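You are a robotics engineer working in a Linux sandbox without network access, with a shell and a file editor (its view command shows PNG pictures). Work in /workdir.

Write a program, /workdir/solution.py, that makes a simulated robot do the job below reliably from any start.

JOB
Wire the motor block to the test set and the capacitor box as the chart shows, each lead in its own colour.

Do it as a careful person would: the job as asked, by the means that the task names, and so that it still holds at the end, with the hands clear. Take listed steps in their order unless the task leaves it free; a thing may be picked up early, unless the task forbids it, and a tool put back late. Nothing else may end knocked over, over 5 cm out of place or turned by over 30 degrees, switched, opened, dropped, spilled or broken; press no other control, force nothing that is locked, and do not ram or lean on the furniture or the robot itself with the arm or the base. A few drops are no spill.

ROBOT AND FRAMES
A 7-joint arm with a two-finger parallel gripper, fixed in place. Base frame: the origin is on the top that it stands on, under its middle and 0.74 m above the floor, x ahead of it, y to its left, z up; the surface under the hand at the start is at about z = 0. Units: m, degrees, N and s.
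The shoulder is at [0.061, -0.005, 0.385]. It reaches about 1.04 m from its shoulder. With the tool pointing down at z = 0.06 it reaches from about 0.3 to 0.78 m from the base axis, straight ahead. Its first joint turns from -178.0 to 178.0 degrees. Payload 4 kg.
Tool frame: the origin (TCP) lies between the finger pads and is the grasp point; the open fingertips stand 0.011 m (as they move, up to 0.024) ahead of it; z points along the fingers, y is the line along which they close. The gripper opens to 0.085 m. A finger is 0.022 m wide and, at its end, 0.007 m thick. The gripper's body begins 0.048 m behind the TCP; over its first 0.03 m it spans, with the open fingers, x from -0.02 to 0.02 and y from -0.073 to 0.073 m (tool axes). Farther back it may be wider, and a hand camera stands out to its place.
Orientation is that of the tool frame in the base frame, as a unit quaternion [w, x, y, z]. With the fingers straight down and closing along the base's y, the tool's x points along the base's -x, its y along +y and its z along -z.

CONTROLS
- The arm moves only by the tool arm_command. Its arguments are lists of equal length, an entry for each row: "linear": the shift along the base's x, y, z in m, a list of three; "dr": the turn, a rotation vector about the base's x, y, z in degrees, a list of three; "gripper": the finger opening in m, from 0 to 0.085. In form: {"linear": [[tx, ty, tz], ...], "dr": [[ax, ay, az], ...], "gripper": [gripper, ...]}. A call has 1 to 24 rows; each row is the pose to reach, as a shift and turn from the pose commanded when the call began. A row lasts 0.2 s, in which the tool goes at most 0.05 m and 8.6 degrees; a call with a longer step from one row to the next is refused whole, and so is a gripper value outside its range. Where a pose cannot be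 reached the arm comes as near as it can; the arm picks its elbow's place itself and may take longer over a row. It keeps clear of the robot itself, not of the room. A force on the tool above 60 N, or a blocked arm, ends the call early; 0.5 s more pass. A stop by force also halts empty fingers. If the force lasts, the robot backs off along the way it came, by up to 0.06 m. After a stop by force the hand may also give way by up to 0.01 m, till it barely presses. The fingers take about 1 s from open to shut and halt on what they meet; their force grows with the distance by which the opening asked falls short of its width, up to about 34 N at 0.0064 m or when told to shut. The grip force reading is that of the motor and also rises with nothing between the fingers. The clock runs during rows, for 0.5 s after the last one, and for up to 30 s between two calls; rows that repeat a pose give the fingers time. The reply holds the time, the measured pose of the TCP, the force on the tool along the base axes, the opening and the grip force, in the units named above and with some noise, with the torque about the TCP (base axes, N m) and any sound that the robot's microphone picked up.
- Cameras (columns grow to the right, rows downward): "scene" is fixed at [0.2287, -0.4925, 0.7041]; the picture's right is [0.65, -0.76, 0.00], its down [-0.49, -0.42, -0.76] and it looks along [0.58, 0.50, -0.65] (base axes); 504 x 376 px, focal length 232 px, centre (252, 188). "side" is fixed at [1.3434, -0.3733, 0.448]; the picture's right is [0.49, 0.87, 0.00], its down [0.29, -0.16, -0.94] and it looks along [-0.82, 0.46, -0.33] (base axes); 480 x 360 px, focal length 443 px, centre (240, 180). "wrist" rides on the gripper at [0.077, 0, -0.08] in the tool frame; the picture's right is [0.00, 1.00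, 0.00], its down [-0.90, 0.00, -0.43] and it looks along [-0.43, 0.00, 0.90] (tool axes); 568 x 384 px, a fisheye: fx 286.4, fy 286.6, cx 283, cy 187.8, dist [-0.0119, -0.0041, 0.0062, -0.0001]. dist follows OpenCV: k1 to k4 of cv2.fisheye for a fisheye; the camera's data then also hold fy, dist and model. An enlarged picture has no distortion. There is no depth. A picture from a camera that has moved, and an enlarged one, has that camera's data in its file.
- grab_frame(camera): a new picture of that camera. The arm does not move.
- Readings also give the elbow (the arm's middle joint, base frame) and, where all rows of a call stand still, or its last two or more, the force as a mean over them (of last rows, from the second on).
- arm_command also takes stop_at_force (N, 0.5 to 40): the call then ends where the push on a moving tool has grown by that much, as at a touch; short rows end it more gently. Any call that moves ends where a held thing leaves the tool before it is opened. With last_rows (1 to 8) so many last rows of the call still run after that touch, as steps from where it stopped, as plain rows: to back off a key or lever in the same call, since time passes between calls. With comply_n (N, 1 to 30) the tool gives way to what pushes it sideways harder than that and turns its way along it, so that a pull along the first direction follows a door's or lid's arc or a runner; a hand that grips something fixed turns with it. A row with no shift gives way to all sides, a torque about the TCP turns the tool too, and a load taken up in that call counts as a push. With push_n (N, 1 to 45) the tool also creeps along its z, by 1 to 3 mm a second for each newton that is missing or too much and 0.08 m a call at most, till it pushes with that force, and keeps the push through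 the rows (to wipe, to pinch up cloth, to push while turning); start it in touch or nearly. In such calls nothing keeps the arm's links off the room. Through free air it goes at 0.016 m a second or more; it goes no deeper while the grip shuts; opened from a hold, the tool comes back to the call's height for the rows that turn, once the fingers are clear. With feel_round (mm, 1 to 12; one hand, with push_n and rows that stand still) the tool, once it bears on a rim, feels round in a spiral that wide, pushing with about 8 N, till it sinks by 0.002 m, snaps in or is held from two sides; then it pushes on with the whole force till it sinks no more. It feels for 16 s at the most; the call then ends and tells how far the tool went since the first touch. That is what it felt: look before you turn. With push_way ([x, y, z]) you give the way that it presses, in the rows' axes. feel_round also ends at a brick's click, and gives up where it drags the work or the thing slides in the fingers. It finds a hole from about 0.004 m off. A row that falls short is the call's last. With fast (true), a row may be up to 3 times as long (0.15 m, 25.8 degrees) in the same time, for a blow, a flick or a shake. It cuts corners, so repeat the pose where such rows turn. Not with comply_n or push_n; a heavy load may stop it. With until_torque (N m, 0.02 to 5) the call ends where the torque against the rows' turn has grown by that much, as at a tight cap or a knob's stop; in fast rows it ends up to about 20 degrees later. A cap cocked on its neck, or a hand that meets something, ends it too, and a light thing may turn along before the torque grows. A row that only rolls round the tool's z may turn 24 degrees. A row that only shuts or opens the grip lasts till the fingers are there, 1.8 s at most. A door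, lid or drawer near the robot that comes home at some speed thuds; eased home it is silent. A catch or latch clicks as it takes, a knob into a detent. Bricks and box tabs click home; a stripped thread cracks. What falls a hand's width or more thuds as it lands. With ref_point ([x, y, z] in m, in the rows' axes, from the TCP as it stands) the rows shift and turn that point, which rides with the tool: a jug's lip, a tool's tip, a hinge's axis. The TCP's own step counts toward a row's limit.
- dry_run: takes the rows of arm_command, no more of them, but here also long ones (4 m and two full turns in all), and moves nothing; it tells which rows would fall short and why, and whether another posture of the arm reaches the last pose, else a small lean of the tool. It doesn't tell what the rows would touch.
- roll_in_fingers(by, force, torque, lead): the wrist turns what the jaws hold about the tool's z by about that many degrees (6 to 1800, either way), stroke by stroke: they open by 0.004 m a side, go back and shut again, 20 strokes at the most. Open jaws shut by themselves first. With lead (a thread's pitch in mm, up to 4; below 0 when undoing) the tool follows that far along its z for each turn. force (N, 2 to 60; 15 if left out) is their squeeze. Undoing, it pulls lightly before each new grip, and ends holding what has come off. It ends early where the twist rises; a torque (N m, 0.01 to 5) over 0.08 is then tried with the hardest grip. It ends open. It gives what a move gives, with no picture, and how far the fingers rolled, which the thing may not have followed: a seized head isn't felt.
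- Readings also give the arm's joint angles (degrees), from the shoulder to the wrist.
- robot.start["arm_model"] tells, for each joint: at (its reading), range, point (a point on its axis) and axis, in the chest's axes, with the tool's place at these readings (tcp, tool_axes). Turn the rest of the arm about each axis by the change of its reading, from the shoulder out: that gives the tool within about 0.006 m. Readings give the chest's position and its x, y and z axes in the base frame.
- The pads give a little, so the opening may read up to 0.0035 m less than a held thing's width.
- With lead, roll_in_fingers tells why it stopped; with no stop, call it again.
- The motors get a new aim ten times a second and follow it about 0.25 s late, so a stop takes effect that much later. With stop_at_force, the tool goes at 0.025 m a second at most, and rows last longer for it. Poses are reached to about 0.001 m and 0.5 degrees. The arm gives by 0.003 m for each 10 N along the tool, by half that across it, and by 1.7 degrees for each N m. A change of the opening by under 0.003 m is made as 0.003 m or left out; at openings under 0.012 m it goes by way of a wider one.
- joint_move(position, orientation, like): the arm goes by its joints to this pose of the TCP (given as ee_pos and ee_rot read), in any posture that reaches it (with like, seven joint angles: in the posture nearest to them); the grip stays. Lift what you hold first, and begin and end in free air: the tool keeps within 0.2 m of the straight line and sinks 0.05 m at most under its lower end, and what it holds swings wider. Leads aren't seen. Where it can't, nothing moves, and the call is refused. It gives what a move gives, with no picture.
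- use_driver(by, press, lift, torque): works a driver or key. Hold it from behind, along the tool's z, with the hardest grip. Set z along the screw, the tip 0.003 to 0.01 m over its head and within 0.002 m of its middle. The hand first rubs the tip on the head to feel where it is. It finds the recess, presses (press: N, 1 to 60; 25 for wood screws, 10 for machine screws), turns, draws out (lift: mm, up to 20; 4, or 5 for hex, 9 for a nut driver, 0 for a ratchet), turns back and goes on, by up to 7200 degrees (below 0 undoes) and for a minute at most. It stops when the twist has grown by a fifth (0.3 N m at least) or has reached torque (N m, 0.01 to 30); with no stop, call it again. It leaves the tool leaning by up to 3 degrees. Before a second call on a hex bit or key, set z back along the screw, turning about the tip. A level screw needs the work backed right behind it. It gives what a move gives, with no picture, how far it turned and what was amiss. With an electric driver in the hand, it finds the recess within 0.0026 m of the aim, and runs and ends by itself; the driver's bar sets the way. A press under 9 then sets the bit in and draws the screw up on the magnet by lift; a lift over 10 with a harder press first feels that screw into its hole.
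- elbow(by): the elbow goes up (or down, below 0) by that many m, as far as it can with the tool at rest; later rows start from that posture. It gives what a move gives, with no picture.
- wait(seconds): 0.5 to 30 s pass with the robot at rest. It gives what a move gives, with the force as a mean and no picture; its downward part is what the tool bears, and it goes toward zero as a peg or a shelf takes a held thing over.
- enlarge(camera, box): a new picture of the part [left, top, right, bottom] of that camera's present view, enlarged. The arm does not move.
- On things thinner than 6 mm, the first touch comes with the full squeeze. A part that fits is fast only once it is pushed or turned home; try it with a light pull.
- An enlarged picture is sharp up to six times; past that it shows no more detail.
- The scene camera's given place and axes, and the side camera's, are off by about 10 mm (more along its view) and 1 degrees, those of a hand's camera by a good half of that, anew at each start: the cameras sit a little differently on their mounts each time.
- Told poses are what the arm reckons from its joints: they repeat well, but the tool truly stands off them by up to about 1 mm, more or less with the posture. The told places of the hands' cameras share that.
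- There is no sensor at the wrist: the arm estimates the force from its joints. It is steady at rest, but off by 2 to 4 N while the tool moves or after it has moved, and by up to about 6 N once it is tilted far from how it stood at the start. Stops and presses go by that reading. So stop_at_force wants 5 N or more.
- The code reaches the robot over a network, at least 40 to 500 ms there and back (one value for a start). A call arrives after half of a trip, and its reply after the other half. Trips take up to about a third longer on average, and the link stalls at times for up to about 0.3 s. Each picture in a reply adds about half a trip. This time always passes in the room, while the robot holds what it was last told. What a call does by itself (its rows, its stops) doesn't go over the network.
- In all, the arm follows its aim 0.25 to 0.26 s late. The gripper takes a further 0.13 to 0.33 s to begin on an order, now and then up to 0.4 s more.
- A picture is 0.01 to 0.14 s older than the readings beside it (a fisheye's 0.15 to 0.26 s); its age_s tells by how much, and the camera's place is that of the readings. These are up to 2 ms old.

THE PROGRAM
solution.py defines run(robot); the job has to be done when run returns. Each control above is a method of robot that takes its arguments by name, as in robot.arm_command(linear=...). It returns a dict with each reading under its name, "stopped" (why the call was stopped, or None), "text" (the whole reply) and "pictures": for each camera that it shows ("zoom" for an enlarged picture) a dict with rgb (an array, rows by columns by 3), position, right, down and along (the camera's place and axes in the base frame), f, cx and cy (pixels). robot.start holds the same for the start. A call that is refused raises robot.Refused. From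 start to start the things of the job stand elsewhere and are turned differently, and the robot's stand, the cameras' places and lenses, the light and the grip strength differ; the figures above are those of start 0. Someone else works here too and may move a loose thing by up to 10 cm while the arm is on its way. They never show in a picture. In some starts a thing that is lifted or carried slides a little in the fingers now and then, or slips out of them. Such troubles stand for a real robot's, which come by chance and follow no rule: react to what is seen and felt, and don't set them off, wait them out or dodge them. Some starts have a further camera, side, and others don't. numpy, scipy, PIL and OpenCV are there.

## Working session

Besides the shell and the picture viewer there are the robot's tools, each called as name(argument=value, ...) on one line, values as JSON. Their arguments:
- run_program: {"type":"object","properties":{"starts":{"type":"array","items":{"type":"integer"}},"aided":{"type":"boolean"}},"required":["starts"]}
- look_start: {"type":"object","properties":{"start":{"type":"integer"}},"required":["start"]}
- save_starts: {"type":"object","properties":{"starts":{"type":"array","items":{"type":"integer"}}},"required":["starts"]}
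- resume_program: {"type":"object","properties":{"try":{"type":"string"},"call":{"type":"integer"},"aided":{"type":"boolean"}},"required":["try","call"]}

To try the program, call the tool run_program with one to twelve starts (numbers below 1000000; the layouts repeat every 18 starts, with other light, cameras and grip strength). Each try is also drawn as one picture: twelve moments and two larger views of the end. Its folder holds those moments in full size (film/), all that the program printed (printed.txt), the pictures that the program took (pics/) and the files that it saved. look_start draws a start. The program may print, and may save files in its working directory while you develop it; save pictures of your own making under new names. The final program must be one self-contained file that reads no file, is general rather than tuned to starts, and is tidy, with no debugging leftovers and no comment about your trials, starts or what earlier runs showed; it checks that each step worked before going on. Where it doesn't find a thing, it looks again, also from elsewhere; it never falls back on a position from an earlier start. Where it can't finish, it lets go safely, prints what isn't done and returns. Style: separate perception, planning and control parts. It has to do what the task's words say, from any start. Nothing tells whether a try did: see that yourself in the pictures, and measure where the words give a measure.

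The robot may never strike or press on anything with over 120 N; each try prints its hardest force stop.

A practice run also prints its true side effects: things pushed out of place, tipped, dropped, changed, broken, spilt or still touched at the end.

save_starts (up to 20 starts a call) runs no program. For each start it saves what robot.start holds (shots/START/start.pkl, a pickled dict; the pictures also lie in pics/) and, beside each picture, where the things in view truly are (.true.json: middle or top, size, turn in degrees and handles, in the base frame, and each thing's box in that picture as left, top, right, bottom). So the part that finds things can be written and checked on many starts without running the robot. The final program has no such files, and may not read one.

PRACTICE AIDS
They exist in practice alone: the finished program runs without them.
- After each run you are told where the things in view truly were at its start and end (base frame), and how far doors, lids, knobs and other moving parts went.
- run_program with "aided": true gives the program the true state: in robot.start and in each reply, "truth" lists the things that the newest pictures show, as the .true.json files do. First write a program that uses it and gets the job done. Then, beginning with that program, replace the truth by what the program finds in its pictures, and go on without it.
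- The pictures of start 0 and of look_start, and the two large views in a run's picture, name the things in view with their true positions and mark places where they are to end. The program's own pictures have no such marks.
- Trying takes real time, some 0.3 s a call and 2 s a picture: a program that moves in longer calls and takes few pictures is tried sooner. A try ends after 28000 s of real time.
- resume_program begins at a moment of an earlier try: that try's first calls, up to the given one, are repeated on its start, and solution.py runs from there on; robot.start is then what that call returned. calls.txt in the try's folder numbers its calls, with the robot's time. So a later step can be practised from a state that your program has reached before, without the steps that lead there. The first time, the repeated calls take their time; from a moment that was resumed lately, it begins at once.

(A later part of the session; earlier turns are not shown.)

View /workdir/tmp/m.png

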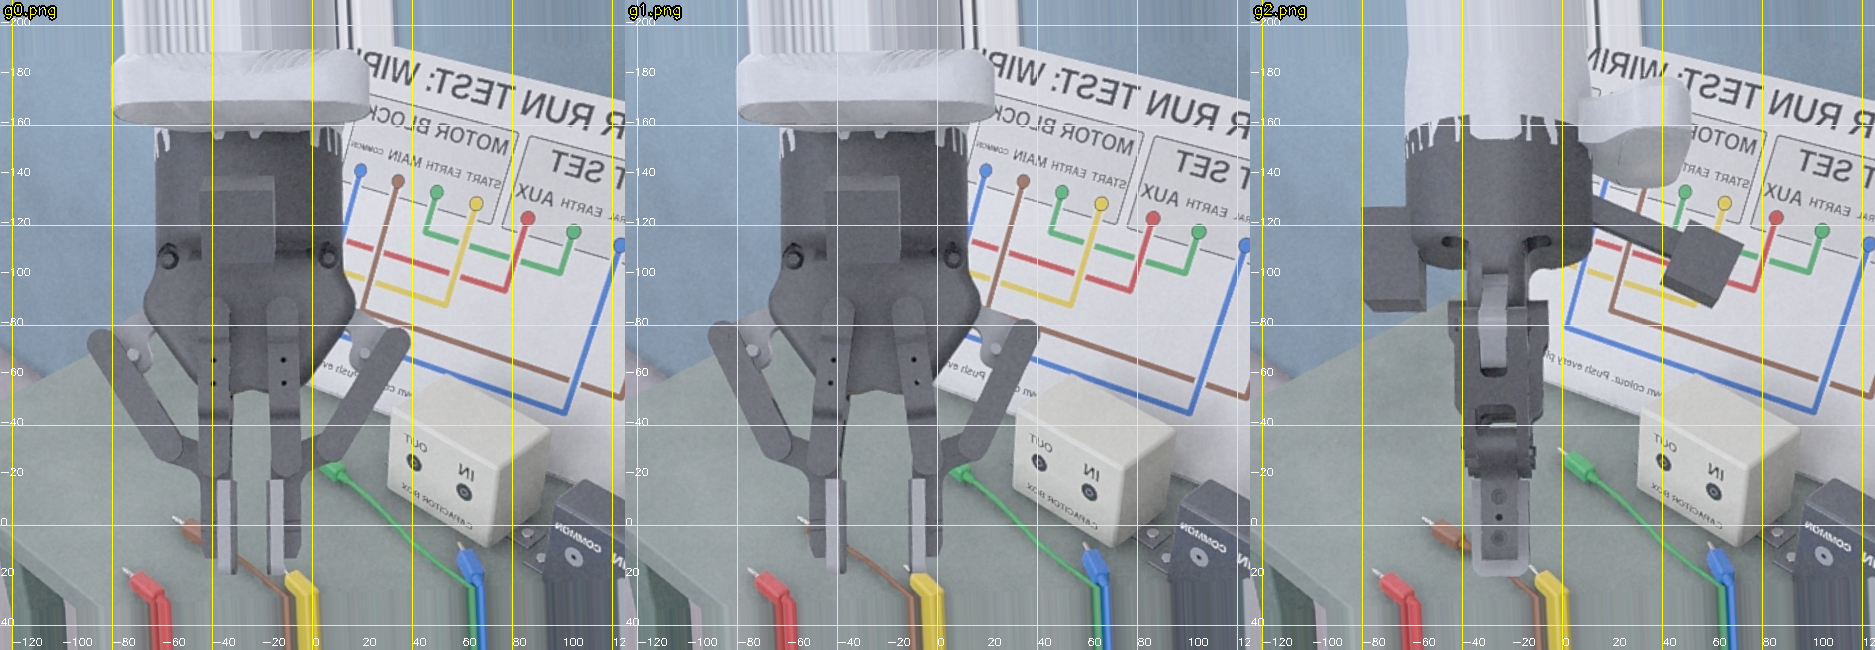

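```bash
cd /workdir && ls && wc -l src/* dev/dbg.py dev/lib.py && cat src/10_geometry.py src/40_planning.py
```

```text
__pycache__
dev
pics
runs
shots
solution.py
src
src_v1
start0
tmp
  133 src/10_geometry.py
   38 src/15_colours.py
  118 src/20_sockets.py
   23 src/25_chart.py
  244 src/30_leads.py
  373 src/40_planning.py
  131 src/50_arm.py
   85 src/60_setup.py
  326 src/70_job.py
   51 dev/dbg.py
   34 dev/lib.py
 1556 total
from collections import Counter
from dataclasses import dataclass
from functools import lru_cache
from itertools import combinations, islice, product

import cv2
import numpy as np
from scipy import ndimage
from scipy.optimize import least_squares
from scipy.sparse.csgraph import dijkstra
from scipy.spatial import ConvexHull, cKDTree
from scipy.spatial.transform import Rotation

# ======================================================================
# Geometry
# ======================================================================

UP = np.array([0.0, 0.0, 1.0])


def unit(v):
    v = np.asarray(v, float)
    return v / np.linalg.norm(v, axis=-1, keepdims=True)


def heading(yaw):
    """The level unit vector at this many degrees from the base's x."""
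    return np.array([np.cos(np.radians(yaw)), np.sin(np.radians(yaw)), 0.0])


def yaw_of(v):
    return float(np.degrees(np.arctan2(v[1], v[0])))


def wrap(angle):
    return (angle + 180.0) % 360.0 - 180.0


def turn(vector):
    """The matrix of a rotation vector in degrees."""
    return Rotation.from_rotvec(vector, degrees=True).as_matrix()


def turn_between(old, new):
    return Rotation.from_matrix(new @ old.T).as_rotvec(degrees=True)


def tool_axes(yaw, tilt, lean=0.0):
    """Fingers tilted from straight down toward the heading, then leant about it.

    The camera is on the heading's side. A positive lean takes the wrist to the right.
    """
    ahead, t = heading(yaw), np.radians(tilt)
    z = np.sin(t) * ahead - np.cos(t) * UP
    x = np.cos(t) * ahead + np.sin(t) * UP
    return turn(ahead * lean) @ np.column_stack([x, np.cross(z, x), z])


def in_steps(poses, step, swing):
    """Poses (position, axes) filled in so that none is over `step` or `swing` degrees from the last."""
    dense = poses[:1]
    for (position, axes), (goal, goal_axes) in zip(poses, poses[1:]):
        shift, twist = goal - position, turn_between(axes, goal_axes)
        count = int(max(np.linalg.norm(shift) / step, np.linalg.norm(twist) / swing)) + 1
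        dense += [(position + shift * f, turn(twist * f) @ axes) for f in np.arange(1, count + 1) / count]
    return dense


def fit_circle(points):
    """Centre, radius and residuals of the circle through plane points."""
    mean = points.mean(0)
    p = points - mean
    (a, b, c), *_ = np.linalg.lstsq(np.c_[2 * p, np.ones(len(p))], (p ** 2).sum(1), rcond=None)
    radius = np.sqrt(c + a * a + b * b)
    return mean + [a, b], radius, np.hypot(p[:, 0] - a, p[:, 1] - b) - radius


class View:
    """A picture with its camera. `mount` corrects the told place: a shift and a turn."""

    def __init__(self, picture, mount=np.zeros(6), white=np.ones(3)):
        self.picture, self.white = picture, white
        self.rgb = picture["rgb"]
        told = np.column_stack([picture["right"], picture["down"], picture["along"]])
        self.position = np.asarray(picture["position"]) + told @ mount[:3]
        self.axes = told @ turn(mount[3:])
        self.focal = np.array([picture["f"], picture.get("fy", picture["f"])])
        self.centre = np.array([picture["cx"], picture["cy"]]) - 0.5
        self.fisheye = picture["dist"] if picture.get("model") == "fisheye" else None
        self.size = np.array(self.rgb.shape[1::-1])

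    def _stretch(self, angle):
        return np.polyval([*self.fisheye[::-1], 1.0], angle ** 2)

    def pixels(self, points):
        local = (np.asarray(points) - self.position) @ self.axes
        if self.fisheye is None:
            plane = local[..., :2] / np.maximum(local[..., 2:], 1e-6)
        else:
            off = np.maximum(np.linalg.norm(local[..., :2], axis=-1, keepdims=True), 1e-12)
            angle = np.arctan2(off, local[..., 2:])
            plane = local[..., :2] / off * angle * self._stretch(np.minimum(angle, 1.3))
        return plane * self.focal + self.centre

    def rays(self, pixels):
        plane = (np.asarray(pixels, float) - self.centre) / self.focal
        if self.fisheye is not None:
            off = np.maximum(np.linalg.norm(plane, axis=-1, keepdims=True), 1e-12)
            angle = off
            for _ in range(4):
                angle = off / self._stretch(angle)
            plane = plane / off * np.tan(angle)
        return unit(np.concatenate([plane, np.ones_like(plane[..., :1])], -1) @ self.axes.T)

    def on_plane(self, pixels, point, normal):
        rays = self.rays(pixels)
        return self.position + rays * (((point - self.position) @ normal) / (rays @ normal))[..., None]

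    def shows(self, points, margin=0):
        pixels = self.pixels(points)
        return np.all((pixels >= margin) & (pixels <= self.size - 1 - margin), axis=-1)

    def sample(self, points, image=None):
        """The picture's values at a two-dimensional array of points in space."""
        image = self.rgb if image is None else image
        pixels = np.clip(self.pixels(points), -1e4, 1e4).astype(np.float32)
        return cv2.remap(image.astype(np.float32), pixels[..., 0], pixels[..., 1],
                         cv2.INTER_LINEAR, borderMode=cv2.BORDER_REPLICATE)

    def grey(self, blur=0.8):
        return cv2.GaussianBlur(self.rgb.astype(np.float32).mean(2), (0, 0), blur)


# ======================================================================
# Planning: free room for the hand
# ======================================================================

BOX_SIZES = ((0.031, 0.037, 0.13), (0.025, 0.026, 0.085), (0.030, 0.029, 0.085))  # left, right, height
STAND = np.array([[[-0.2, -0.22, 0.068], [0.122, 0.22, 0.102]], [[-0.2, -0.06, 0.0], [0.112, 0.06, 0.45]],
                  [[-0.2, -0.11, 0.0], [0.09, 0.11, 0.07]]])
SHOULDER, WRIST_BEHIND, WRIST_REACH = np.array([0.06, 0.0, 0.385]), 0.31, (0.25, 0.725)
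PAD_HALF_WIDTH, PAD_TIP = 0.011, 0.0235
HEEL = np.array([-PAD_HALF_WIDTH, 0.0, PAD_TIP])  # the pads' lowest corner when the fingers are tilted
PLUG_OPENING, CABLE_OPENING, WIDE_OPENING = 0.022, 0.016, 0.085
HOVER, SLANT, CARRY_HEIGHT, STANDOFF = 0.07, 0.03, 0.08, 0.006


def ring(x, y, z, spacing):
    """Points round a rectangle in the tool's frame; x and y are its spans."""
    xs, ys = (np.linspace(*span, int((span[1] - span[0]) / spacing) + 2) for span in (x, y))
    return [(a, b, z) for a, b in [*product(xs, y), *product(x, ys)]]


@lru_cache
def hand_points(opening):
    """The outline of fingers, gripper, cameras and wrist in the tool's frame."""
    points = []
    for z in np.linspace(PAD_TIP, -0.08, 14):
        across = np.interp(z, [-0.055, -0.02, -0.01, 0.0, 0.014, PAD_TIP],
                           np.r_[0.066 + 0.08 * opening, opening / 2 + np.array([0.03, 0.02, 0.013, 0.013, 0.007])])
        deep = np.interp(z, [-0.02, -0.005], [0.02, PAD_HALF_WIDTH])
        points += ring((-deep, deep), (-across, across), z, 0.011)
    for x, across, near, far in [((-0.072, -0.04), 0.026, 0.075, 0.15), ((0.055, 0.112), 0.024, 0.07, 0.125),
                                 ((0.03, 0.085), 0.046, 0.14, 0.19), ((-0.04, 0.04), 0.042, 0.08, 0.24),
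                                 ((-0.055, 0.055), 0.055, 0.24, 0.37)]:
        for z in np.linspace(-near, -far, 5):
            points += ring(x, (-across, across), z, 0.03)
    return np.array(points)


def box_distance(points, boxes):
    """The least distance from any point to any box, given as its two extreme corners."""
    outside = np.maximum(np.maximum(boxes[:, 0] - points[:, None], points[:, None] - boxes[:, 1]), 0)
    return np.sqrt((outside ** 2).sum(-1).min())


class Bench:
    """The row of boxes. Its own coordinates run to the right, out from the faces, and up."""

    def __init__(self, sockets):
        self.sockets = sockets
        self.inward = unit(np.cross(UP, sockets[-1] - sockets[0]))
        self.right = np.cross(self.inward, UP)
        self.yaw = yaw_of(self.inward)
        self.origin = sockets.mean(0) * [1, 1, 0]
        self.frame = np.column_stack([self.right, -self.inward, UP])
        self.wanted = []
        self.filled = set()
        along = self.local(sockets)[:, 0]
        boxes = [[[along[box[0]] - left, -0.17, 0], [along[box[-1]] + right, 0, height]]
                 for box, (left, right, height) in zip(BOXES, BOX_SIZES)]
        lugs = [[along[4] - 0.046, -0.17, 0], [along[7] + 0.046, -0.007, 0.007]]
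        motor = [[along[4] - 0.05, -0.25, 0], [along[7], -0.04, 0.31]]
        chart = [[[along[7], -0.4, 0], [1, -0.06, 0.28]], [[along[9] + 0.06, -0.4, 0], [1, -0.005, 0.28]]]
        self.fixtures = np.array(boxes + [lugs, motor] + chart)

    def local(self, points):
        return (np.asarray(points) - self.origin) @ self.frame

    def place(self, along, out, height=0.0):
        return self.origin + self.frame @ [along, out, height]

    def out(self, points):
        return self.local(points)[..., 1]

    def seated(self, socket, short=0.0):
        """The plug that belongs in a socket, this far short of home."""
        return Plug(self.wanted[socket], self.sockets[socket] - short * self.inward, turn(self.yaw * UP))

    def open_sockets(self, colour):
        return [socket for socket, wanted in enumerate(self.wanted) if wanted == colour and socket not in self.filled]

    def ready(self, socket):
        return self.seated(socket, PIN_LENGTH + STANDOFF)

    def anchors(self, colour):
        """The plugs of a lead that are in their sockets."""
        return [self.seated(socket) for socket in self.filled if self.wanted[socket] == colour]

    def room(self, poses, opening, held=None):
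        """The least distance between the hand, on its way through these poses, and what is fixed."""
        shape = hand_points(opening)
        if held is not None:
            shape = np.vstack([shape, held.at(np.array([PIN_LENGTH, 0.0]))])
        plugs = [self.local(self.sockets[socket]) + [[-0.008, 0, -0.008], [0.008, 0.045, 0.008]]
                 for socket in self.filled]
        boxes = np.array([*self.fixtures, *plugs])
        clouds = (position + shape @ axes.T for position, axes in in_steps(poses, 0.02, 10.0))
        return min(min(box_distance(self.local(cloud), boxes), box_distance(cloud, STAND)) for cloud in clouds)

    def route(self, start, goal, opening):
        """Poses that take the empty hand over the leads and clear of what is fixed."""
        least = min(0.02, self.room([start], opening), self.room([goal], opening)) - 0.002
        for height in (0.13, 0.18, 0.24, 0.3, 0.38):
            over = [(raised(position, height), axes) for position, axes in (start, goal)]
            if self.room(over, opening) > max(least, 0.003):
                break
        return over + [goal]


def raised(position, height):
    return np.r_[position[:2], max(position[2], height)]


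def in_reach(poses):
    spans = [np.linalg.norm(position - WRIST_BEHIND * axes[:, 2] - SHOULDER) for position, axes in poses]
    return WRIST_REACH[0] < min(spans) and max(spans) < WRIST_REACH[1]


def descent(position, axes, slant):
    """Three poses that come down to this one: hovering, from `slant` behind it; just above it; there."""
    back = -slant * heading(yaw_of(axes[:, 0]))
    return [(position + HOVER * UP + back, axes), (position + 0.016 * UP, axes), (position, axes)]


# ======================================================================
# Planning: taking a plug to its socket
# ======================================================================

# A grip is the fingers' tilt, and how far the pads' heel is behind the plug's front and below its axis.
BENCH_GRIP, SOCKET_GRIP = (45.0, 0.021, 0.0045), (60.0, 0.017, 0.009)


def grip_route(plug, grip=BENCH_GRIP, floor=0.002):
    """The descent that puts the pads round a plug from behind and above, no lower than `floor`."""
    tilt, behind, below = grip
    axes = tool_axes(yaw_of(plug.way), tilt + np.clip(plug.pitch, -25, 5))
    return descent(raised(plug.at(-behind) - below * UP, floor) - axes @ HEEL, axes, SLANT)


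def in_hand(plug, position, axes):
    return Plug(plug.colour, (plug.front - position) @ axes, axes.T @ plug.axes)


def squared(held):
    """A plug in the tool's frame once the pads have shut on it."""
    way, across = unit(held.way * [1, 0, 1]), np.array([0.0, -1.0, 0.0])
    return Plug(held.colour, held.front * [1, 0, 1], np.column_stack([way, across, np.cross(way, across)]))


def in_room(held, position, axes):
    return Plug(held.colour, position + axes @ held.front, axes @ held.axes)


def level_tilt(held):
    """The fingers' tilt at which a held plug is level."""
    return np.degrees(np.arctan2(held.way[2], held.way[0]))


def pose_for(held, goal):
    """The tool's pose that brings a held plug level to the goal's place and heading."""
    axes = tool_axes(yaw_of(goal.way), level_tilt(held))
    return goal.front - axes @ held.front, axes


def carry_route(bench, start, held, goal):
    """A low way for a held plug from the tool's pose `start` to the goal, or None.

    It begins by drawing the pin back from under whatever may lie on it.
    """
    end = pose_for(held, goal)
    height = end[0][2] - goal.front[2] + CARRY_HEIGHT
    last = raised(end[0], height) - 0.01 * bench.inward
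    halfway = turn(turn_between(start[1], end[1]) / 2) @ start[1]
    for back, bulge in product((SLANT, 0.0), (0.0, 0.03, 0.06, 0.1)):
        first = start[0] - back * heading(yaw_of(start[1][:, 0])) + 0.015 * UP
        poses = [(first, start[1]), (raised(first, height), start[1]),
                 ((raised(first, height) + last) / 2 - bulge * bench.inward, halfway), (last, end[1]), end]
        if bench.room(poses, BODY_WIDTH, held) > 0.003:
            return poses
    return None


def clutter(plan, plug):
    """Whether something lies on a plug or another plug is in the fingers' way, and whether a cable is."""
    def labels(along, aside):
        return plan.read(plug.front + patch(along, aside) @ plug.axes.T)

    top = labels(range(-28, -1), range(-3, 4))
    flanks = patch(range(-34, -4), [*range(-19, -9), *range(10, 20)])
    bodies = np.any([ndimage.binary_opening(plan.labels == colour, np.ones((8, 8)))
                     for colour in range(len(COLOURS)) if colour != plug.colour], axis=0)
    crowded = plan.read(plug.front + flanks @ plug.axes.T, bodies.astype(int), 0).sum() > 12
    covered = np.sum((top >= 0) & (top != plug.colour)) > 14
    return covered or crowded, np.sum(labels(range(-30, -11), [*range(-20, -9), *range(10, 21)]) >= 0) > 8


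def can_take(bench, plug, margin=0.004):
    """Whether the hand has room to come down on a plug, and a fair way to turn it to the boxes."""
    poses = grip_route(plug)
    return (abs(wrap(yaw_of(plug.way) - bench.yaw)) < 140 and -30 < plug.pitch < 17 and in_reach(poses)
            and bench.room(poses, PLUG_OPENING) > margin)


@dataclass
class End:
    """A loose end of a lead. Where its plug is hidden, `plug` stands for the last that shows of it."""
    plug: Plug
    socket: int
    seen: bool
    spine: np.ndarray
    ways: np.ndarray


def loose_ends(bench, plan, colour):
    """The ends of a lead that are still to be plugged in, each with the socket on its own side."""
    sockets = bench.open_sockets(colour)
    if not sockets:
        return []
    spine, ways = cable_spine(plan, colour)
    if len(spine) < 5:
        return []
    plugs = [plug for plug in find_plugs(plan, colour)
             if all(np.linalg.norm((plug.front - anchor.front)[:2]) > 0.03 or bench.out(plug.front) > 0.008
                    for anchor in bench.anchors(colour))][:len(sockets)]
    seen = len(plugs)
    while len(plugs) < len(sockets):
        known = plugs + bench.anchors(colour)
        run = run_from(known[-1].middle if known else np.median(spine, axis=0), spine)
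        last = spine[np.argmax(np.where(np.isfinite(run), run, 0))]
        axes = turn(yaw_of(last - spine[np.linalg.norm(spine - last, axis=1) < 0.04].mean(0)) * UP)
        plugs.append(Plug(colour, last + 0.015 * axes[:, 0], axes))
    order = np.argsort([plug.middle @ bench.right for plug in plugs])
    return [End(plugs[k], socket, k < seen, spine, ways) for k, socket in zip(order, sockets)]


def next_end(bench, plan, effort):
    """The end to deal with now, or None.

    Ends that plugged leads would shut in come first, then lead by lead from the boxes outward,
    beginning with the end that shoves its lead the least. One that has cost effort waits for others.
    """
    def urgency(end):
        shut_in = end.seen and bench.out(end.plug.middle) < 0.08 and not can_take(bench, end.plug)
        awkward = not end.seen or clutter(plan.near(end.plug.middle, 0.05), end.plug)[0]
        inboard = np.sign((end.spine.mean(0) - end.plug.middle) @ bench.right) * bench.right
        shove = (bench.sockets[end.socket] - end.plug.middle) @ inboard
        return (np.median(bench.out(end.spine)) - 0.3 * shut_in - 0.2 * len(bench.anchors(end.plug.colour))
                + 0.12 * awkward + 0.05 * shove + 0.04 * effort[end.socket])

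    ends = [end for colour in range(len(COLOURS)) for end in loose_ends(bench, plan, colour)]
    return min(ends, key=urgency, default=None)


# ======================================================================
# Planning: drawing an awkward end into the open
# ======================================================================

OPEN_STRIP = (0.06, 0.19)  # how far from the faces a cable may be laid down
SPRING_BACK = 0.4  # the share of a bend that a released cable undoes


@dataclass
class Pinch:
    """A hold on a cable, `run` behind its plug's front; `way` leads along the cable to the plug."""
    point: np.ndarray
    run: float
    way: np.ndarray
    yaw: float
    tilt: float

    def pose(self, point, yaw):
        axes = tool_axes(yaw, self.tilt)
        return point * [1, 1, 0] - axes @ HEEL, axes

    def descent(self):
        return descent(*self.pose(self.point, self.yaw), slant=0.0)

    def route(self, goal, yaw):
        """Poses that lift the cable, take it to a goal and lower it there with the tool at this heading."""
        (start, axes), (end, end_axes) = self.pose(self.point, self.yaw), self.pose(goal, yaw)
        lift = 0.05 * UP
        return [(start + lift, axes), ((start + end) / 2 + lift, axes), (end + lift, end_axes), (end + 0.005 * UP, end_axes)]

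    def is_free(self, plan, colour):
        labels = plan.read(self.point + patch(range(-10, 19, 2), range(-16, 17, 2)) @ turn(self.yaw * UP).T)
        return np.sum((labels >= 0) & (labels != colour)) < 2


def pinches(bench, plan, end, runs, best, tried):
    """The pinches between two runs that the hand has room for, those near the best run first."""
    run = run_from(end.plug.front, end.spine)
    options = []
    for point, way, distance in zip(end.spine, end.ways, run):
        if not runs[0] < distance < runs[1]:
            continue
        close = np.linalg.norm(end.spine - point, axis=1) < 0.02
        way = way * (1 if (distance - run[close]) @ (end.spine[close] - point) @ way > 0 else -1)
        stale = sum(np.linalg.norm(point - old) < 0.015 for old in tried)
        for back, skew, tilt in product((0, 180), (0, -22, 22, -45, 45), (15, 30, 42, 52)):
            yaw = yaw_of(way) + back + skew
            twist = abs(wrap(yaw - bench.yaw))
            cost = (abs(distance - best) + 0.0008 * abs(skew) + 0.0003 * abs(tilt - 25)
                    + 0.001 * max(twist - 90, 0) + 0.08 * stale)
            if twist < 125:
                options.append((cost, Pinch(point, distance, way, yaw, tilt)))
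    for _, pinch in sorted(options, key=lambda option: option[0]):
        poses = pinch.descent()
        if (in_reach(poses) and pinch.is_free(plan, end.plug.colour) and bench.room(poses[-1:], CABLE_OPENING) > 0.004
                and bench.room(poses, CABLE_OPENING) > 0.004):
            yield pinch


def is_slack(bench, end, pinch, goal):
    """Whether the cable is long enough for the pinch to get to the goal."""
    spare = CABLE_LENGTH - pinch.run
    return all(np.linalg.norm(goal - anchor.at(-BODY_LENGTH - BOOT_LENGTH)) < spare
               for anchor in bench.anchors(end.plug.colour))


def lay_route(bench, plan, end, pinch):
    """Poses that lay a cable, pinched near its plug, where that plug will be easy to take, or None.

    A cable that is pushed along its length buckles and throws its plug aside, so that is avoided.
    """
    colour = end.plug.colour
    free = plan.space_for(colour)
    rest = end.spine[np.argmin(np.abs(run_from(end.plug.front, end.spine) - pinch.run - 0.2))]
    along, now = bench.local(pinch.point)[0], wrap(yaw_of(pinch.way) - bench.yaw)
    options = []
    for shift, out in product(np.arange(-0.16, 0.17, 0.02), np.linspace(*OPEN_STRIP, 12)):
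        goal = bench.place(along + shift, out, pinch.point[2])
        move = np.linalg.norm(goal - pinch.point)
        squeeze = np.linalg.norm(pinch.point - rest) - np.linalg.norm(goal - rest)
        if move < 0.025 or squeeze > 0.06 or not is_slack(bench, end, pinch, goal):
            continue
        for angle in np.arange(-100, 101, 20)[np.abs(np.arange(-100, 101, 20) - now) < 100]:
            sprung = angle + SPRING_BACK * wrap(yaw_of(goal - rest) - bench.yaw - angle)
            plug = Plug(colour, goal + pinch.run * heading(bench.yaw + sprung), turn((bench.yaw + sprung) * UP))
            space = plan.read(plug.at(np.linspace(0.01, -0.07, 9)), free, 0)
            cost = (-min(space[:6].min(), 0.03) - 0.5 * min(space.min(), 0.02) + 0.1 * move
                    + 0.4 * max(squeeze - 0.01, 0) + 0.00005 * abs(angle - now) + 0.0003 * max(abs(sprung) - 85, 0))
            if bench.out(plug.front) < OPEN_STRIP[1] and out - pinch.run * np.cos(np.radians(angle)) > 0.03:
                options.append((cost, plug, goal, angle))
    back = 180 * (heading(pinch.yaw) @ pinch.way < 0)
    for _, plug, goal, angle in sorted(options, key=lambda option: option[0])[:200]:
        poses = pinch.route(goal, bench.yaw + angle + back)
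        if (abs(wrap(angle + back)) < 130 and in_reach(poses) and can_take(bench, plug, 0.018)
                and bench.room(poses, CABLE_OPENING) > 0.003):
            note("  lay: expect", bench.local(plug.front), wrap(yaw_of(plug.way) - bench.yaw))
            return poses
    return None


def haul_route(bench, plan, end, pinch):
    """Poses that pull a cable away from its plug and toward the open, so that the plug trails after, or None."""
    goals = [(pinch.point - length * heading(yaw_of(pinch.way) + bend), bend)
             for length, bend in product((0.11, 0.07), (0, -20, 20, -40, 40, -60, 60))]
    for goal, bend in goals:
        poses = pinch.route(goal, pinch.yaw + bend / 2)
        if (0.1 < bench.out(goal) < OPEN_STRIP[1] and is_slack(bench, end, pinch, goal) and in_reach(poses)
                and bench.room(poses, CABLE_OPENING) > 0.003):
            return poses
    return None


def drags(bench, plan, end, tried, haul_first):
    """Pinches with their routes that would bring an end into the open, the likeliest first."""
    ways = [((0.058, 0.13), 0.06, lay_route), ((0.058, 0.4), 0.17, haul_route)]
    for runs, best, route in ways[::-1] if haul_first else ways:
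        for pinch in islice(pinches(bench, plan, end, runs, best, tried), 0, 18, 3):
            poses = route(bench, plan, end, pinch)
            if poses:
                yield pinch, poses
```

```bash
cd /workdir && cat src/50_arm.py src/60_setup.py && cat dev/dbg.py dev/build.sh dev/lib.py
```

```text
# ======================================================================
# Control: the arm and its camera
# ======================================================================

CAMERA_IN_TOOL = np.array([0.077, 0.0, -0.08])
CAMERA_SLANT = 25.5
MAX_ROWS = 24


class Arm:
    """Moves through absolute poses and takes calibrated pictures.

    The arm is springy, so the commanded pose (`aim`) is kept apart from the measured one.
    """

    def __init__(self, robot):
        self.robot = robot
        self.reading = robot.start
        self.aim = self.pose
        self.opening = WIDE_OPENING
        self.mount, self.white = np.zeros(6), np.ones(3)
        self.lens = robot.start["pictures"]["wrist"]
        self.perch = np.array([self.lens[axis] for axis in ("right", "down", "along")]) @ self.axes

    @property
    def position(self):
        return np.array(self.reading["ee_pos"])

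    @property
    def axes(self):
        return Rotation.from_quat(np.roll(self.reading["ee_rot"], -1)).as_matrix()

    @property
    def pose(self):
        return self.position, self.axes

    @property
    def joints(self):
        return np.array(self.reading["joint angles"])

    @property
    def gap(self):
        return self.reading["finger_gap"]

    @property
    def force(self):
        return np.array(self.reading.get("mean force", self.reading["ft_force"]))

    def _rows(self, poses):
        position, axes = self.aim
        return dict(linear=[(p - position).tolist() for p, _ in poses],
                    dr=[turn_between(axes, a).tolist() for _, a in poses],
                    gripper=[float(self.opening)] * len(poses))

    def follow(self, poses, step=0.04, swing=8.0, settle=0, **options):
        """Goes through poses (position, axes) in straight pieces; true if nothing ended it early."""
        dense = in_steps([self.aim, *poses], step, swing)
        dense = dense[1:] + dense[-1:] * settle
        for first in range(0, len(dense), MAX_ROWS):
            batch = dense[first:first + MAX_ROWS]
            self.reading = self.robot.arm_command(**self._rows(batch), **options)
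            if self.reading["stopped"] or "out of reach" in self.reading["text"]:
                self.aim = self.pose
                return False
            self.aim = batch[-1]
        return True

    def can_follow(self, poses):
        return "fall short" not in self.robot.dry_run(**self._rows(poses))["text"]

    def move(self, position, axes, **options):
        return self.follow([(np.asarray(position, float), axes)], **options)

    def shift(self, by, **options):
        return self.move(self.aim[0] + by, self.aim[1], **options)

    def grip(self, opening):
        self.opening = opening
        self.shift(np.zeros(3), settle=2)

    def relax(self):
        """Takes the aim back to where the tool is, so that it no longer presses."""
        self.move(*self.pose, step=0.015, settle=1)

    def resync(self):
        """At rest in free air the tool is at its aim; this corrects the record of it after stops."""
        if np.linalg.norm(self.position - self.aim[0]) > 0.001 or np.linalg.norm(turn_between(self.axes, self.aim[1])) > 0.6:
            note("resync", (self.position - self.aim[0]) * 1000, turn_between(self.axes, self.aim[1]))
            self.aim = self.pose

    def repose(self, position, axes, like):
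        """Goes by the joints into the posture nearest to `like`; true if it did."""
        try:
            self.reading = self.robot.joint_move(
                position=[float(v) for v in position], like=[float(v) for v in like],
                orientation=np.roll(Rotation.from_matrix(axes).as_quat(), 1).tolist())
        except self.robot.Refused:
            return False
        arrived = not self.reading["stopped"] and np.linalg.norm(self.position - position) < 0.005
        self.aim = (np.asarray(position, float), axes) if arrived else self.pose
        return arrived

    def _view(self, picture):
        """The camera's place is reckoned from the tool's, so that hand and eye agree."""
        return View({**picture, "position": self.position + self.axes @ CAMERA_IN_TOOL}, self.mount, self.white)

    def camera(self):
        """The hand camera where it now stands, with no new picture."""
        right, down, along = self.perch @ self.axes.T
        return self._view({**self.lens, "right": right, "down": down, "along": along})

    def look(self, points):
        """A picture from the hand, enlarged about these points."""
        camera = self.camera()
        pixels = np.clip(camera.pixels(points), 8, camera.size - 9)
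        box = [int(v) for v in np.r_[pixels.min(0) - 6, pixels.max(0) + 6]]
        return self._view(self.robot.enlarge(camera="wrist", box=box)["pictures"]["zoom"])


def viewpoint(target, distance, yaw, elevation, spin=0.0):
    """The tool's pose that aims the hand camera at a target from so many degrees above it."""
    sight = np.cos(np.radians(elevation)) * heading(yaw) - np.sin(np.radians(elevation)) * UP
    axes = turn(sight * spin) @ tool_axes(yaw, 90 - elevation + CAMERA_SLANT)
    return target - distance * sight - axes @ CAMERA_IN_TOOL, axes


def around(points, reach):
    """The points, each spread by this much along all three axes."""
    return (np.atleast_2d(points)[:, None] + reach * np.vstack([np.eye(3), -np.eye(3)])).reshape(-1, 3)


# ======================================================================
# Control: getting to know the bench
# ======================================================================

class Unfinished(Exception):
    """The job cannot go on."""


def home_posture(side):
    """Joint angles with the elbow out to the open side and the wrist far from its limits."""
    return np.array([-52, 42, -25, 85, -15, 80, 130]) * [side, 1, side, 1, side, 1, side]


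def scout_sockets(arm, side, back):
    """Looks to one side of the base from high up; the ten sockets roughly and their sightings, or None."""
    inward, yaw = np.array([0.0, side, 0.0]), 90.0 * side
    arm.shift(UP * max(0.0, 0.42 - arm.position[2]), step=0.04)
    station, axes = np.array([0.47, -side * back, 0.42]), tool_axes(yaw, 40)
    if not (arm.repose(station, axes, home_posture(side)) or arm.move(station, axes)):
        return None
    arm.move(station - 0.11 * UP, tool_axes(yaw, 55), settle=2)
    eye = arm.camera().position
    views = [arm.look(around(eye + 0.28 * inward + [along, 0, -0.37], 0.13)) for along in (-0.27, -0.09, 0.09, 0.27)]
    found = [find_collars(view, eye + 0.3 * inward, inward) for view in views]
    row = socket_row(sum(found, []), inward)
    note("scout", len(row))
    if len(row) != 10:
        return None
    sightings = [(view.picture, {number: view.pixels(centre) for centre, _ in collars
                                 for number, (place, radius) in enumerate(row)
                                 if np.linalg.norm(centre - place) < radius / 2})
                 for view, collars in zip(views, found)]
    scale = COLLAR_RADIUS / np.mean([radius for _, radius in row])
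    return np.array([eye + (centre - eye) * scale for centre, _ in row]), [pair for pair in sightings if pair[1]]


def survey_sockets(arm, side, sockets, sightings):
    """Views the boxes from several angles, which fixes the sockets and calibrates the camera."""
    inward, yaw = np.array([0.0, side, 0.0]), 90.0 * side
    far, middle, near = sorted(BOXES, key=lambda box: -sockets[box[0], 0])
    for box, swing, elevation, spin in [
            (near, 0, 68, 0), (near, 0, 42, 0), (middle, 0, 38, 0), (middle, 0, 55, 30), (middle, 0, 68, 0),
            (middle, 0, 55, -30), (middle, -35, 45, 0), (far, -25, 42, 0), (far, -20, 68, 0)]:
        target = sockets[box].mean(0)
        arm.move(*viewpoint(target, 0.25, yaw + side * swing, elevation, spin), settle=2)
        view = arm.look(around(sockets[box], 0.035))
        row = np.array([centre for centre, _ in socket_row(find_collars(view, target, inward), inward)])
        seen = {int(np.linalg.norm(sockets - centre, axis=1).argmin()): view.pixels(centre) for centre in row}
        note("view", box, list(seen))
        if set(box) <= set(seen):
            sightings.append((view.picture, seen))
    if any(sum(number in seen for _, seen in sightings) < 2 for number in range(len(sockets))):
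        return None
    arm.mount, sockets = adjust(sightings, sockets)
    return sockets


def locate_sockets(arm):
    """The ten sockets from left to right. The side that the scene camera faces is tried first."""
    first = 1.0 if arm.robot.start["pictures"]["scene"]["along"][1] > 0 else -1.0
    for side, back in [(first, 0.2), (first, 0.1), (first, 0.3), (-first, 0.2), (-first, 0.1), (-first, 0.3)]:
        scouted = scout_sockets(arm, side, back)
        sockets = survey_sockets(arm, side, *scouted) if scouted else None
        if sockets is not None:
            return sockets
    raise Unfinished("the ten sockets were not found")


def study_chart(arm, bench):
    """Looks round behind the boxes for the chart; the colour that it gives each socket."""
    for along, swing, distance in [(0.42, -22, 0.5), (0.42, -30, 0.42), (0.55, -40, 0.55), (0.28, -10, 0.48),
                                   (0.0, 0, 0.5), (-0.3, 20, 0.5), (-0.5, 35, 0.55)]:
        target = bench.place(along, -0.2, 0.1)
        pose = viewpoint(target, distance, bench.yaw + swing, 30)
        if bench.room([pose], arm.opening) < 0.02:
            continue
        arm.follow(bench.route(arm.aim, pose, arm.opening), settle=2)
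        view = arm.look(around(target + 0.04 * UP, 0.24))
        arm.white = view.white = white_of(view.rgb)
        colours = read_chart(view)
        if colours:
            return colours
    raise Unfinished("the chart could not be read")



# ---- development only: logs every call and keeps every picture ----
import pickle as _pk, builtins as _bi
np.set_printoptions(precision=3, suppress=True, linewidth=170)
_log = open('log.txt', 'w')
def note(*a):
    if a and a[0] in ('SETBACK', 'pinch', 'FELT short'): _events.append(str(a[1]) if a[0] == 'SETBACK' else a[0])
    _bi.print(*[round(float(x), 3) if isinstance(x, float) else x for x in a], file=_log); _log.flush()
class _Spy:
    def __init__(s, r):
        s._r = r; s.start = r.start; s.Refused = r.Refused; s.n = 0; s.last = r.start; s.truth = r.start.get('truth'); s.pics = {}
    def __getattr__(s, name):
        fn = getattr(s._r, name)
        def call(**kw):
            s.n += 1
            try: rep = fn(**kw)
            except s.Refused as e:
                note(f'  [{s.n}] {name} REFUSED {e}'); raise
            if rep.get('truth'): s.truth = rep['truth']
            if 'ee_pos' in rep:
                s.last = rep
                extra = [l for l in rep['text'].split('\n') if l.split(':')[0] not in ('t','ee_pos','ee_rot','ft_force','ft_torque','finger_gap','finger_force','joint angles','elbow','chest position','chest axes','mean force',"joints allow a turn about the tool's z of")]
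                note(f"  [{s.n}] {name[:5]} t={rep['t']} p={rep['ee_pos']} F={rep.get('mean force', rep['ft_force'])} g={rep['finger_gap']} q={[int(v) for v in rep['joint angles']]}", *extra, 'STOP ' + str(rep['stopped']) if rep['stopped'] else '')
            elif name == 'dry_run': note(f'  [{s.n}] dry', rep['text'][:300].replace('\n', ' | '))
            if name in ('enlarge', 'grab_frame'):
                pic = dict(list(rep['pictures'].values())[0]); pic.update(ee_pos=s.last['ee_pos'], ee_rot=s.last['ee_rot'], gap=s.last['finger_gap'], truth=rep.get('truth'), box=kw.get('box'))
                list(rep['pictures'].values())[0]['n'] = s.n
                pic['rgb'] = cv2.imencode('.jpg', pic['rgb'][:, :, ::-1], [cv2.IMWRITE_JPEG_QUALITY, 98, cv2.IMWRITE_JPEG_SAMPLING_FACTOR, cv2.IMWRITE_JPEG_SAMPLING_FACTOR_444])[1]
                _pk.dump(pic, open(f'p{s.n:03d}.pkl', 'wb')); note(f'  [{s.n}] pic')
            return rep
        return call
_events = []; _spy = []
def note_plan(plan, wirer, end, k):
    bench = wirer.bench
    pal = np.array([[40,40,230],[40,80,140],[40,220,240],[60,180,60],[230,100,40],[60,60,60],[150,150,150]], np.uint8)
    im = np.ascontiguousarray(pal[plan.labels.T[::-1]]); px = lambda x: (int((x[0] - plan.origin[0]) * 1000), im.shape[0] - int((x[1] - plan.origin[1]) * 1000))
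    for i, S in enumerate(bench.sockets): cv2.circle(im, px(S + 0.008 * bench.inward), 6, pal[bench.wanted[i]].tolist(), -1 if i in bench.filled else 1)
    if end: cv2.arrowedLine(im, px(end.plug.middle), px(end.plug.at(0.03)), (255, 255, 255), 2 if end.seen else 1)
    cv2.imwrite(f'plan{k:02d}.png', im)
    _pk.dump(dict(sockets=bench.sockets, wanted=bench.wanted, filled=set(bench.filled), mount=_arms[0].mount, white=_arms[0].white, n=_spy[0].n, heights=wirer.hand.heights, **{a: getattr(wirer, a) for a in ('effort', 'misses', 'pushes', 'snapped', 'pinched')}), open(f'state{k:02d}.pkl', 'wb'))
    note(f'ROUND {k} call {_spy[0].n} t={_spy[0].last["t"]} filled={sorted(bench.filled)}', end and (COLOURS[end.plug.colour], end.socket, bool(end.seen), bench.local(end.plug.front), round(wrap(yaw_of(end.plug.way) - bench.yaw))))
_arms = []; _arm_init = Arm.__init__
def _init(s, r): _arm_init(s, r); _arms.append(s)
Arm.__init__ = _init
_run = run
def run(robot):
    import traceback
    _spy.append(_Spy(robot))
    try: _run(_spy[0]); _bi.print('t', _spy[0].last['t'], 'calls', _spy[0].n, dict(Counter(_events)))
    except Exception:
        note(traceback.format_exc()); raise
#!/bin/sh
# dev build: sh dev/build.sh [extra.py]
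cd /workdir && cat src/*.py $1 dev/dbg.py > solution.py && python3 -m py_compile solution.py
import pickle,time,glob,os,sys
for _f in sorted(glob.glob('/workdir/src/*.py')): exec(compile(open(_f).read(),_f,'exec'))
np.set_printoptions(precision=4,suppress=True,linewidth=170)
sys.path.insert(0,'/workdir/dev')
from mont import mont
note=print
def P(run,n):
    p=pickle.load(open(f'/workdir/runs/{run}/p{n:03d}.pkl','rb')); p['rgb']=cv2.imdecode(p['rgb'],1)[:,:,::-1].copy(); p['n']=n; return p
def allP(run): return [P(run,int(os.path.basename(f)[1:-4])) for f in sorted(glob.glob(f'/workdir/runs/{run}/p[0-9]*.pkl'),key=lambda f:int(os.path.basename(f)[1:-4]))]
def draw(v,q,z=1):
    im=cv2.resize(np.ascontiguousarray(v.rgb[:,:,::-1]),None,fx=z,fy=z,interpolation=cv2.INTER_CUBIC)
    if q is None: return im
    px=(v.pixels(np.vstack([q.front+plug_outline(v,q)[0]@q.axes.T,q.at(0.016)]))+.5)*z-.5
    for x in px: cv2.circle(im,tuple(np.rint(x).astype(int).tolist()),1,(255,255,255),-1)
    return im
def tagged(run,word):
    out=[];n=None
    for l in open(f'/workdir/runs/{run}/log.txt'):
        if l.rstrip().endswith('] pic'): n=int(l.split('[')[1].split(']')[0])
        if l.startswith(word): out.append(n)
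    return out
def ST(run,k=0): return pickle.load(open(f'/workdir/runs/{run}/state{k:02d}.pkl','rb'))
def pose_of(p): return np.array(p['ee_pos']),Rotation.from_quat(np.roll(p['ee_rot'],-1)).as_matrix()

def V(run,n,st):
    p=P(run,n); pos,ax=pose_of(p); return View({**p,'position':pos+ax@CAMERA_IN_TOOL},st['mount'],st['white'])
def replay(run,k):
    st=ST(run,k); b=Bench(st['sockets']); b.wanted=st['wanted']; b.filled=st['filled']
    ns=sorted(n for n in (int(os.path.basename(f)[1:-4]) for f in glob.glob(f'/workdir/runs/{run}/p[0-9]*.pkl')) if n<=st['n'])[-3:]
    return st,b,plan_of(b,[V(run,n,st) for n in ns])
def plan_of(b,views):
    ahead=b.right*np.sign(b.right[0]); foot=b.origin-ahead*(b.origin@ahead)
    plan=Plan(views,[foot+a*ahead-out*b.inward for a,out in product((0,1.02),(-0.04,0.33))],BODY_WIDTH/2); plan.labels[b.out(plan.points)<0.001]=BARE
    return plan
```

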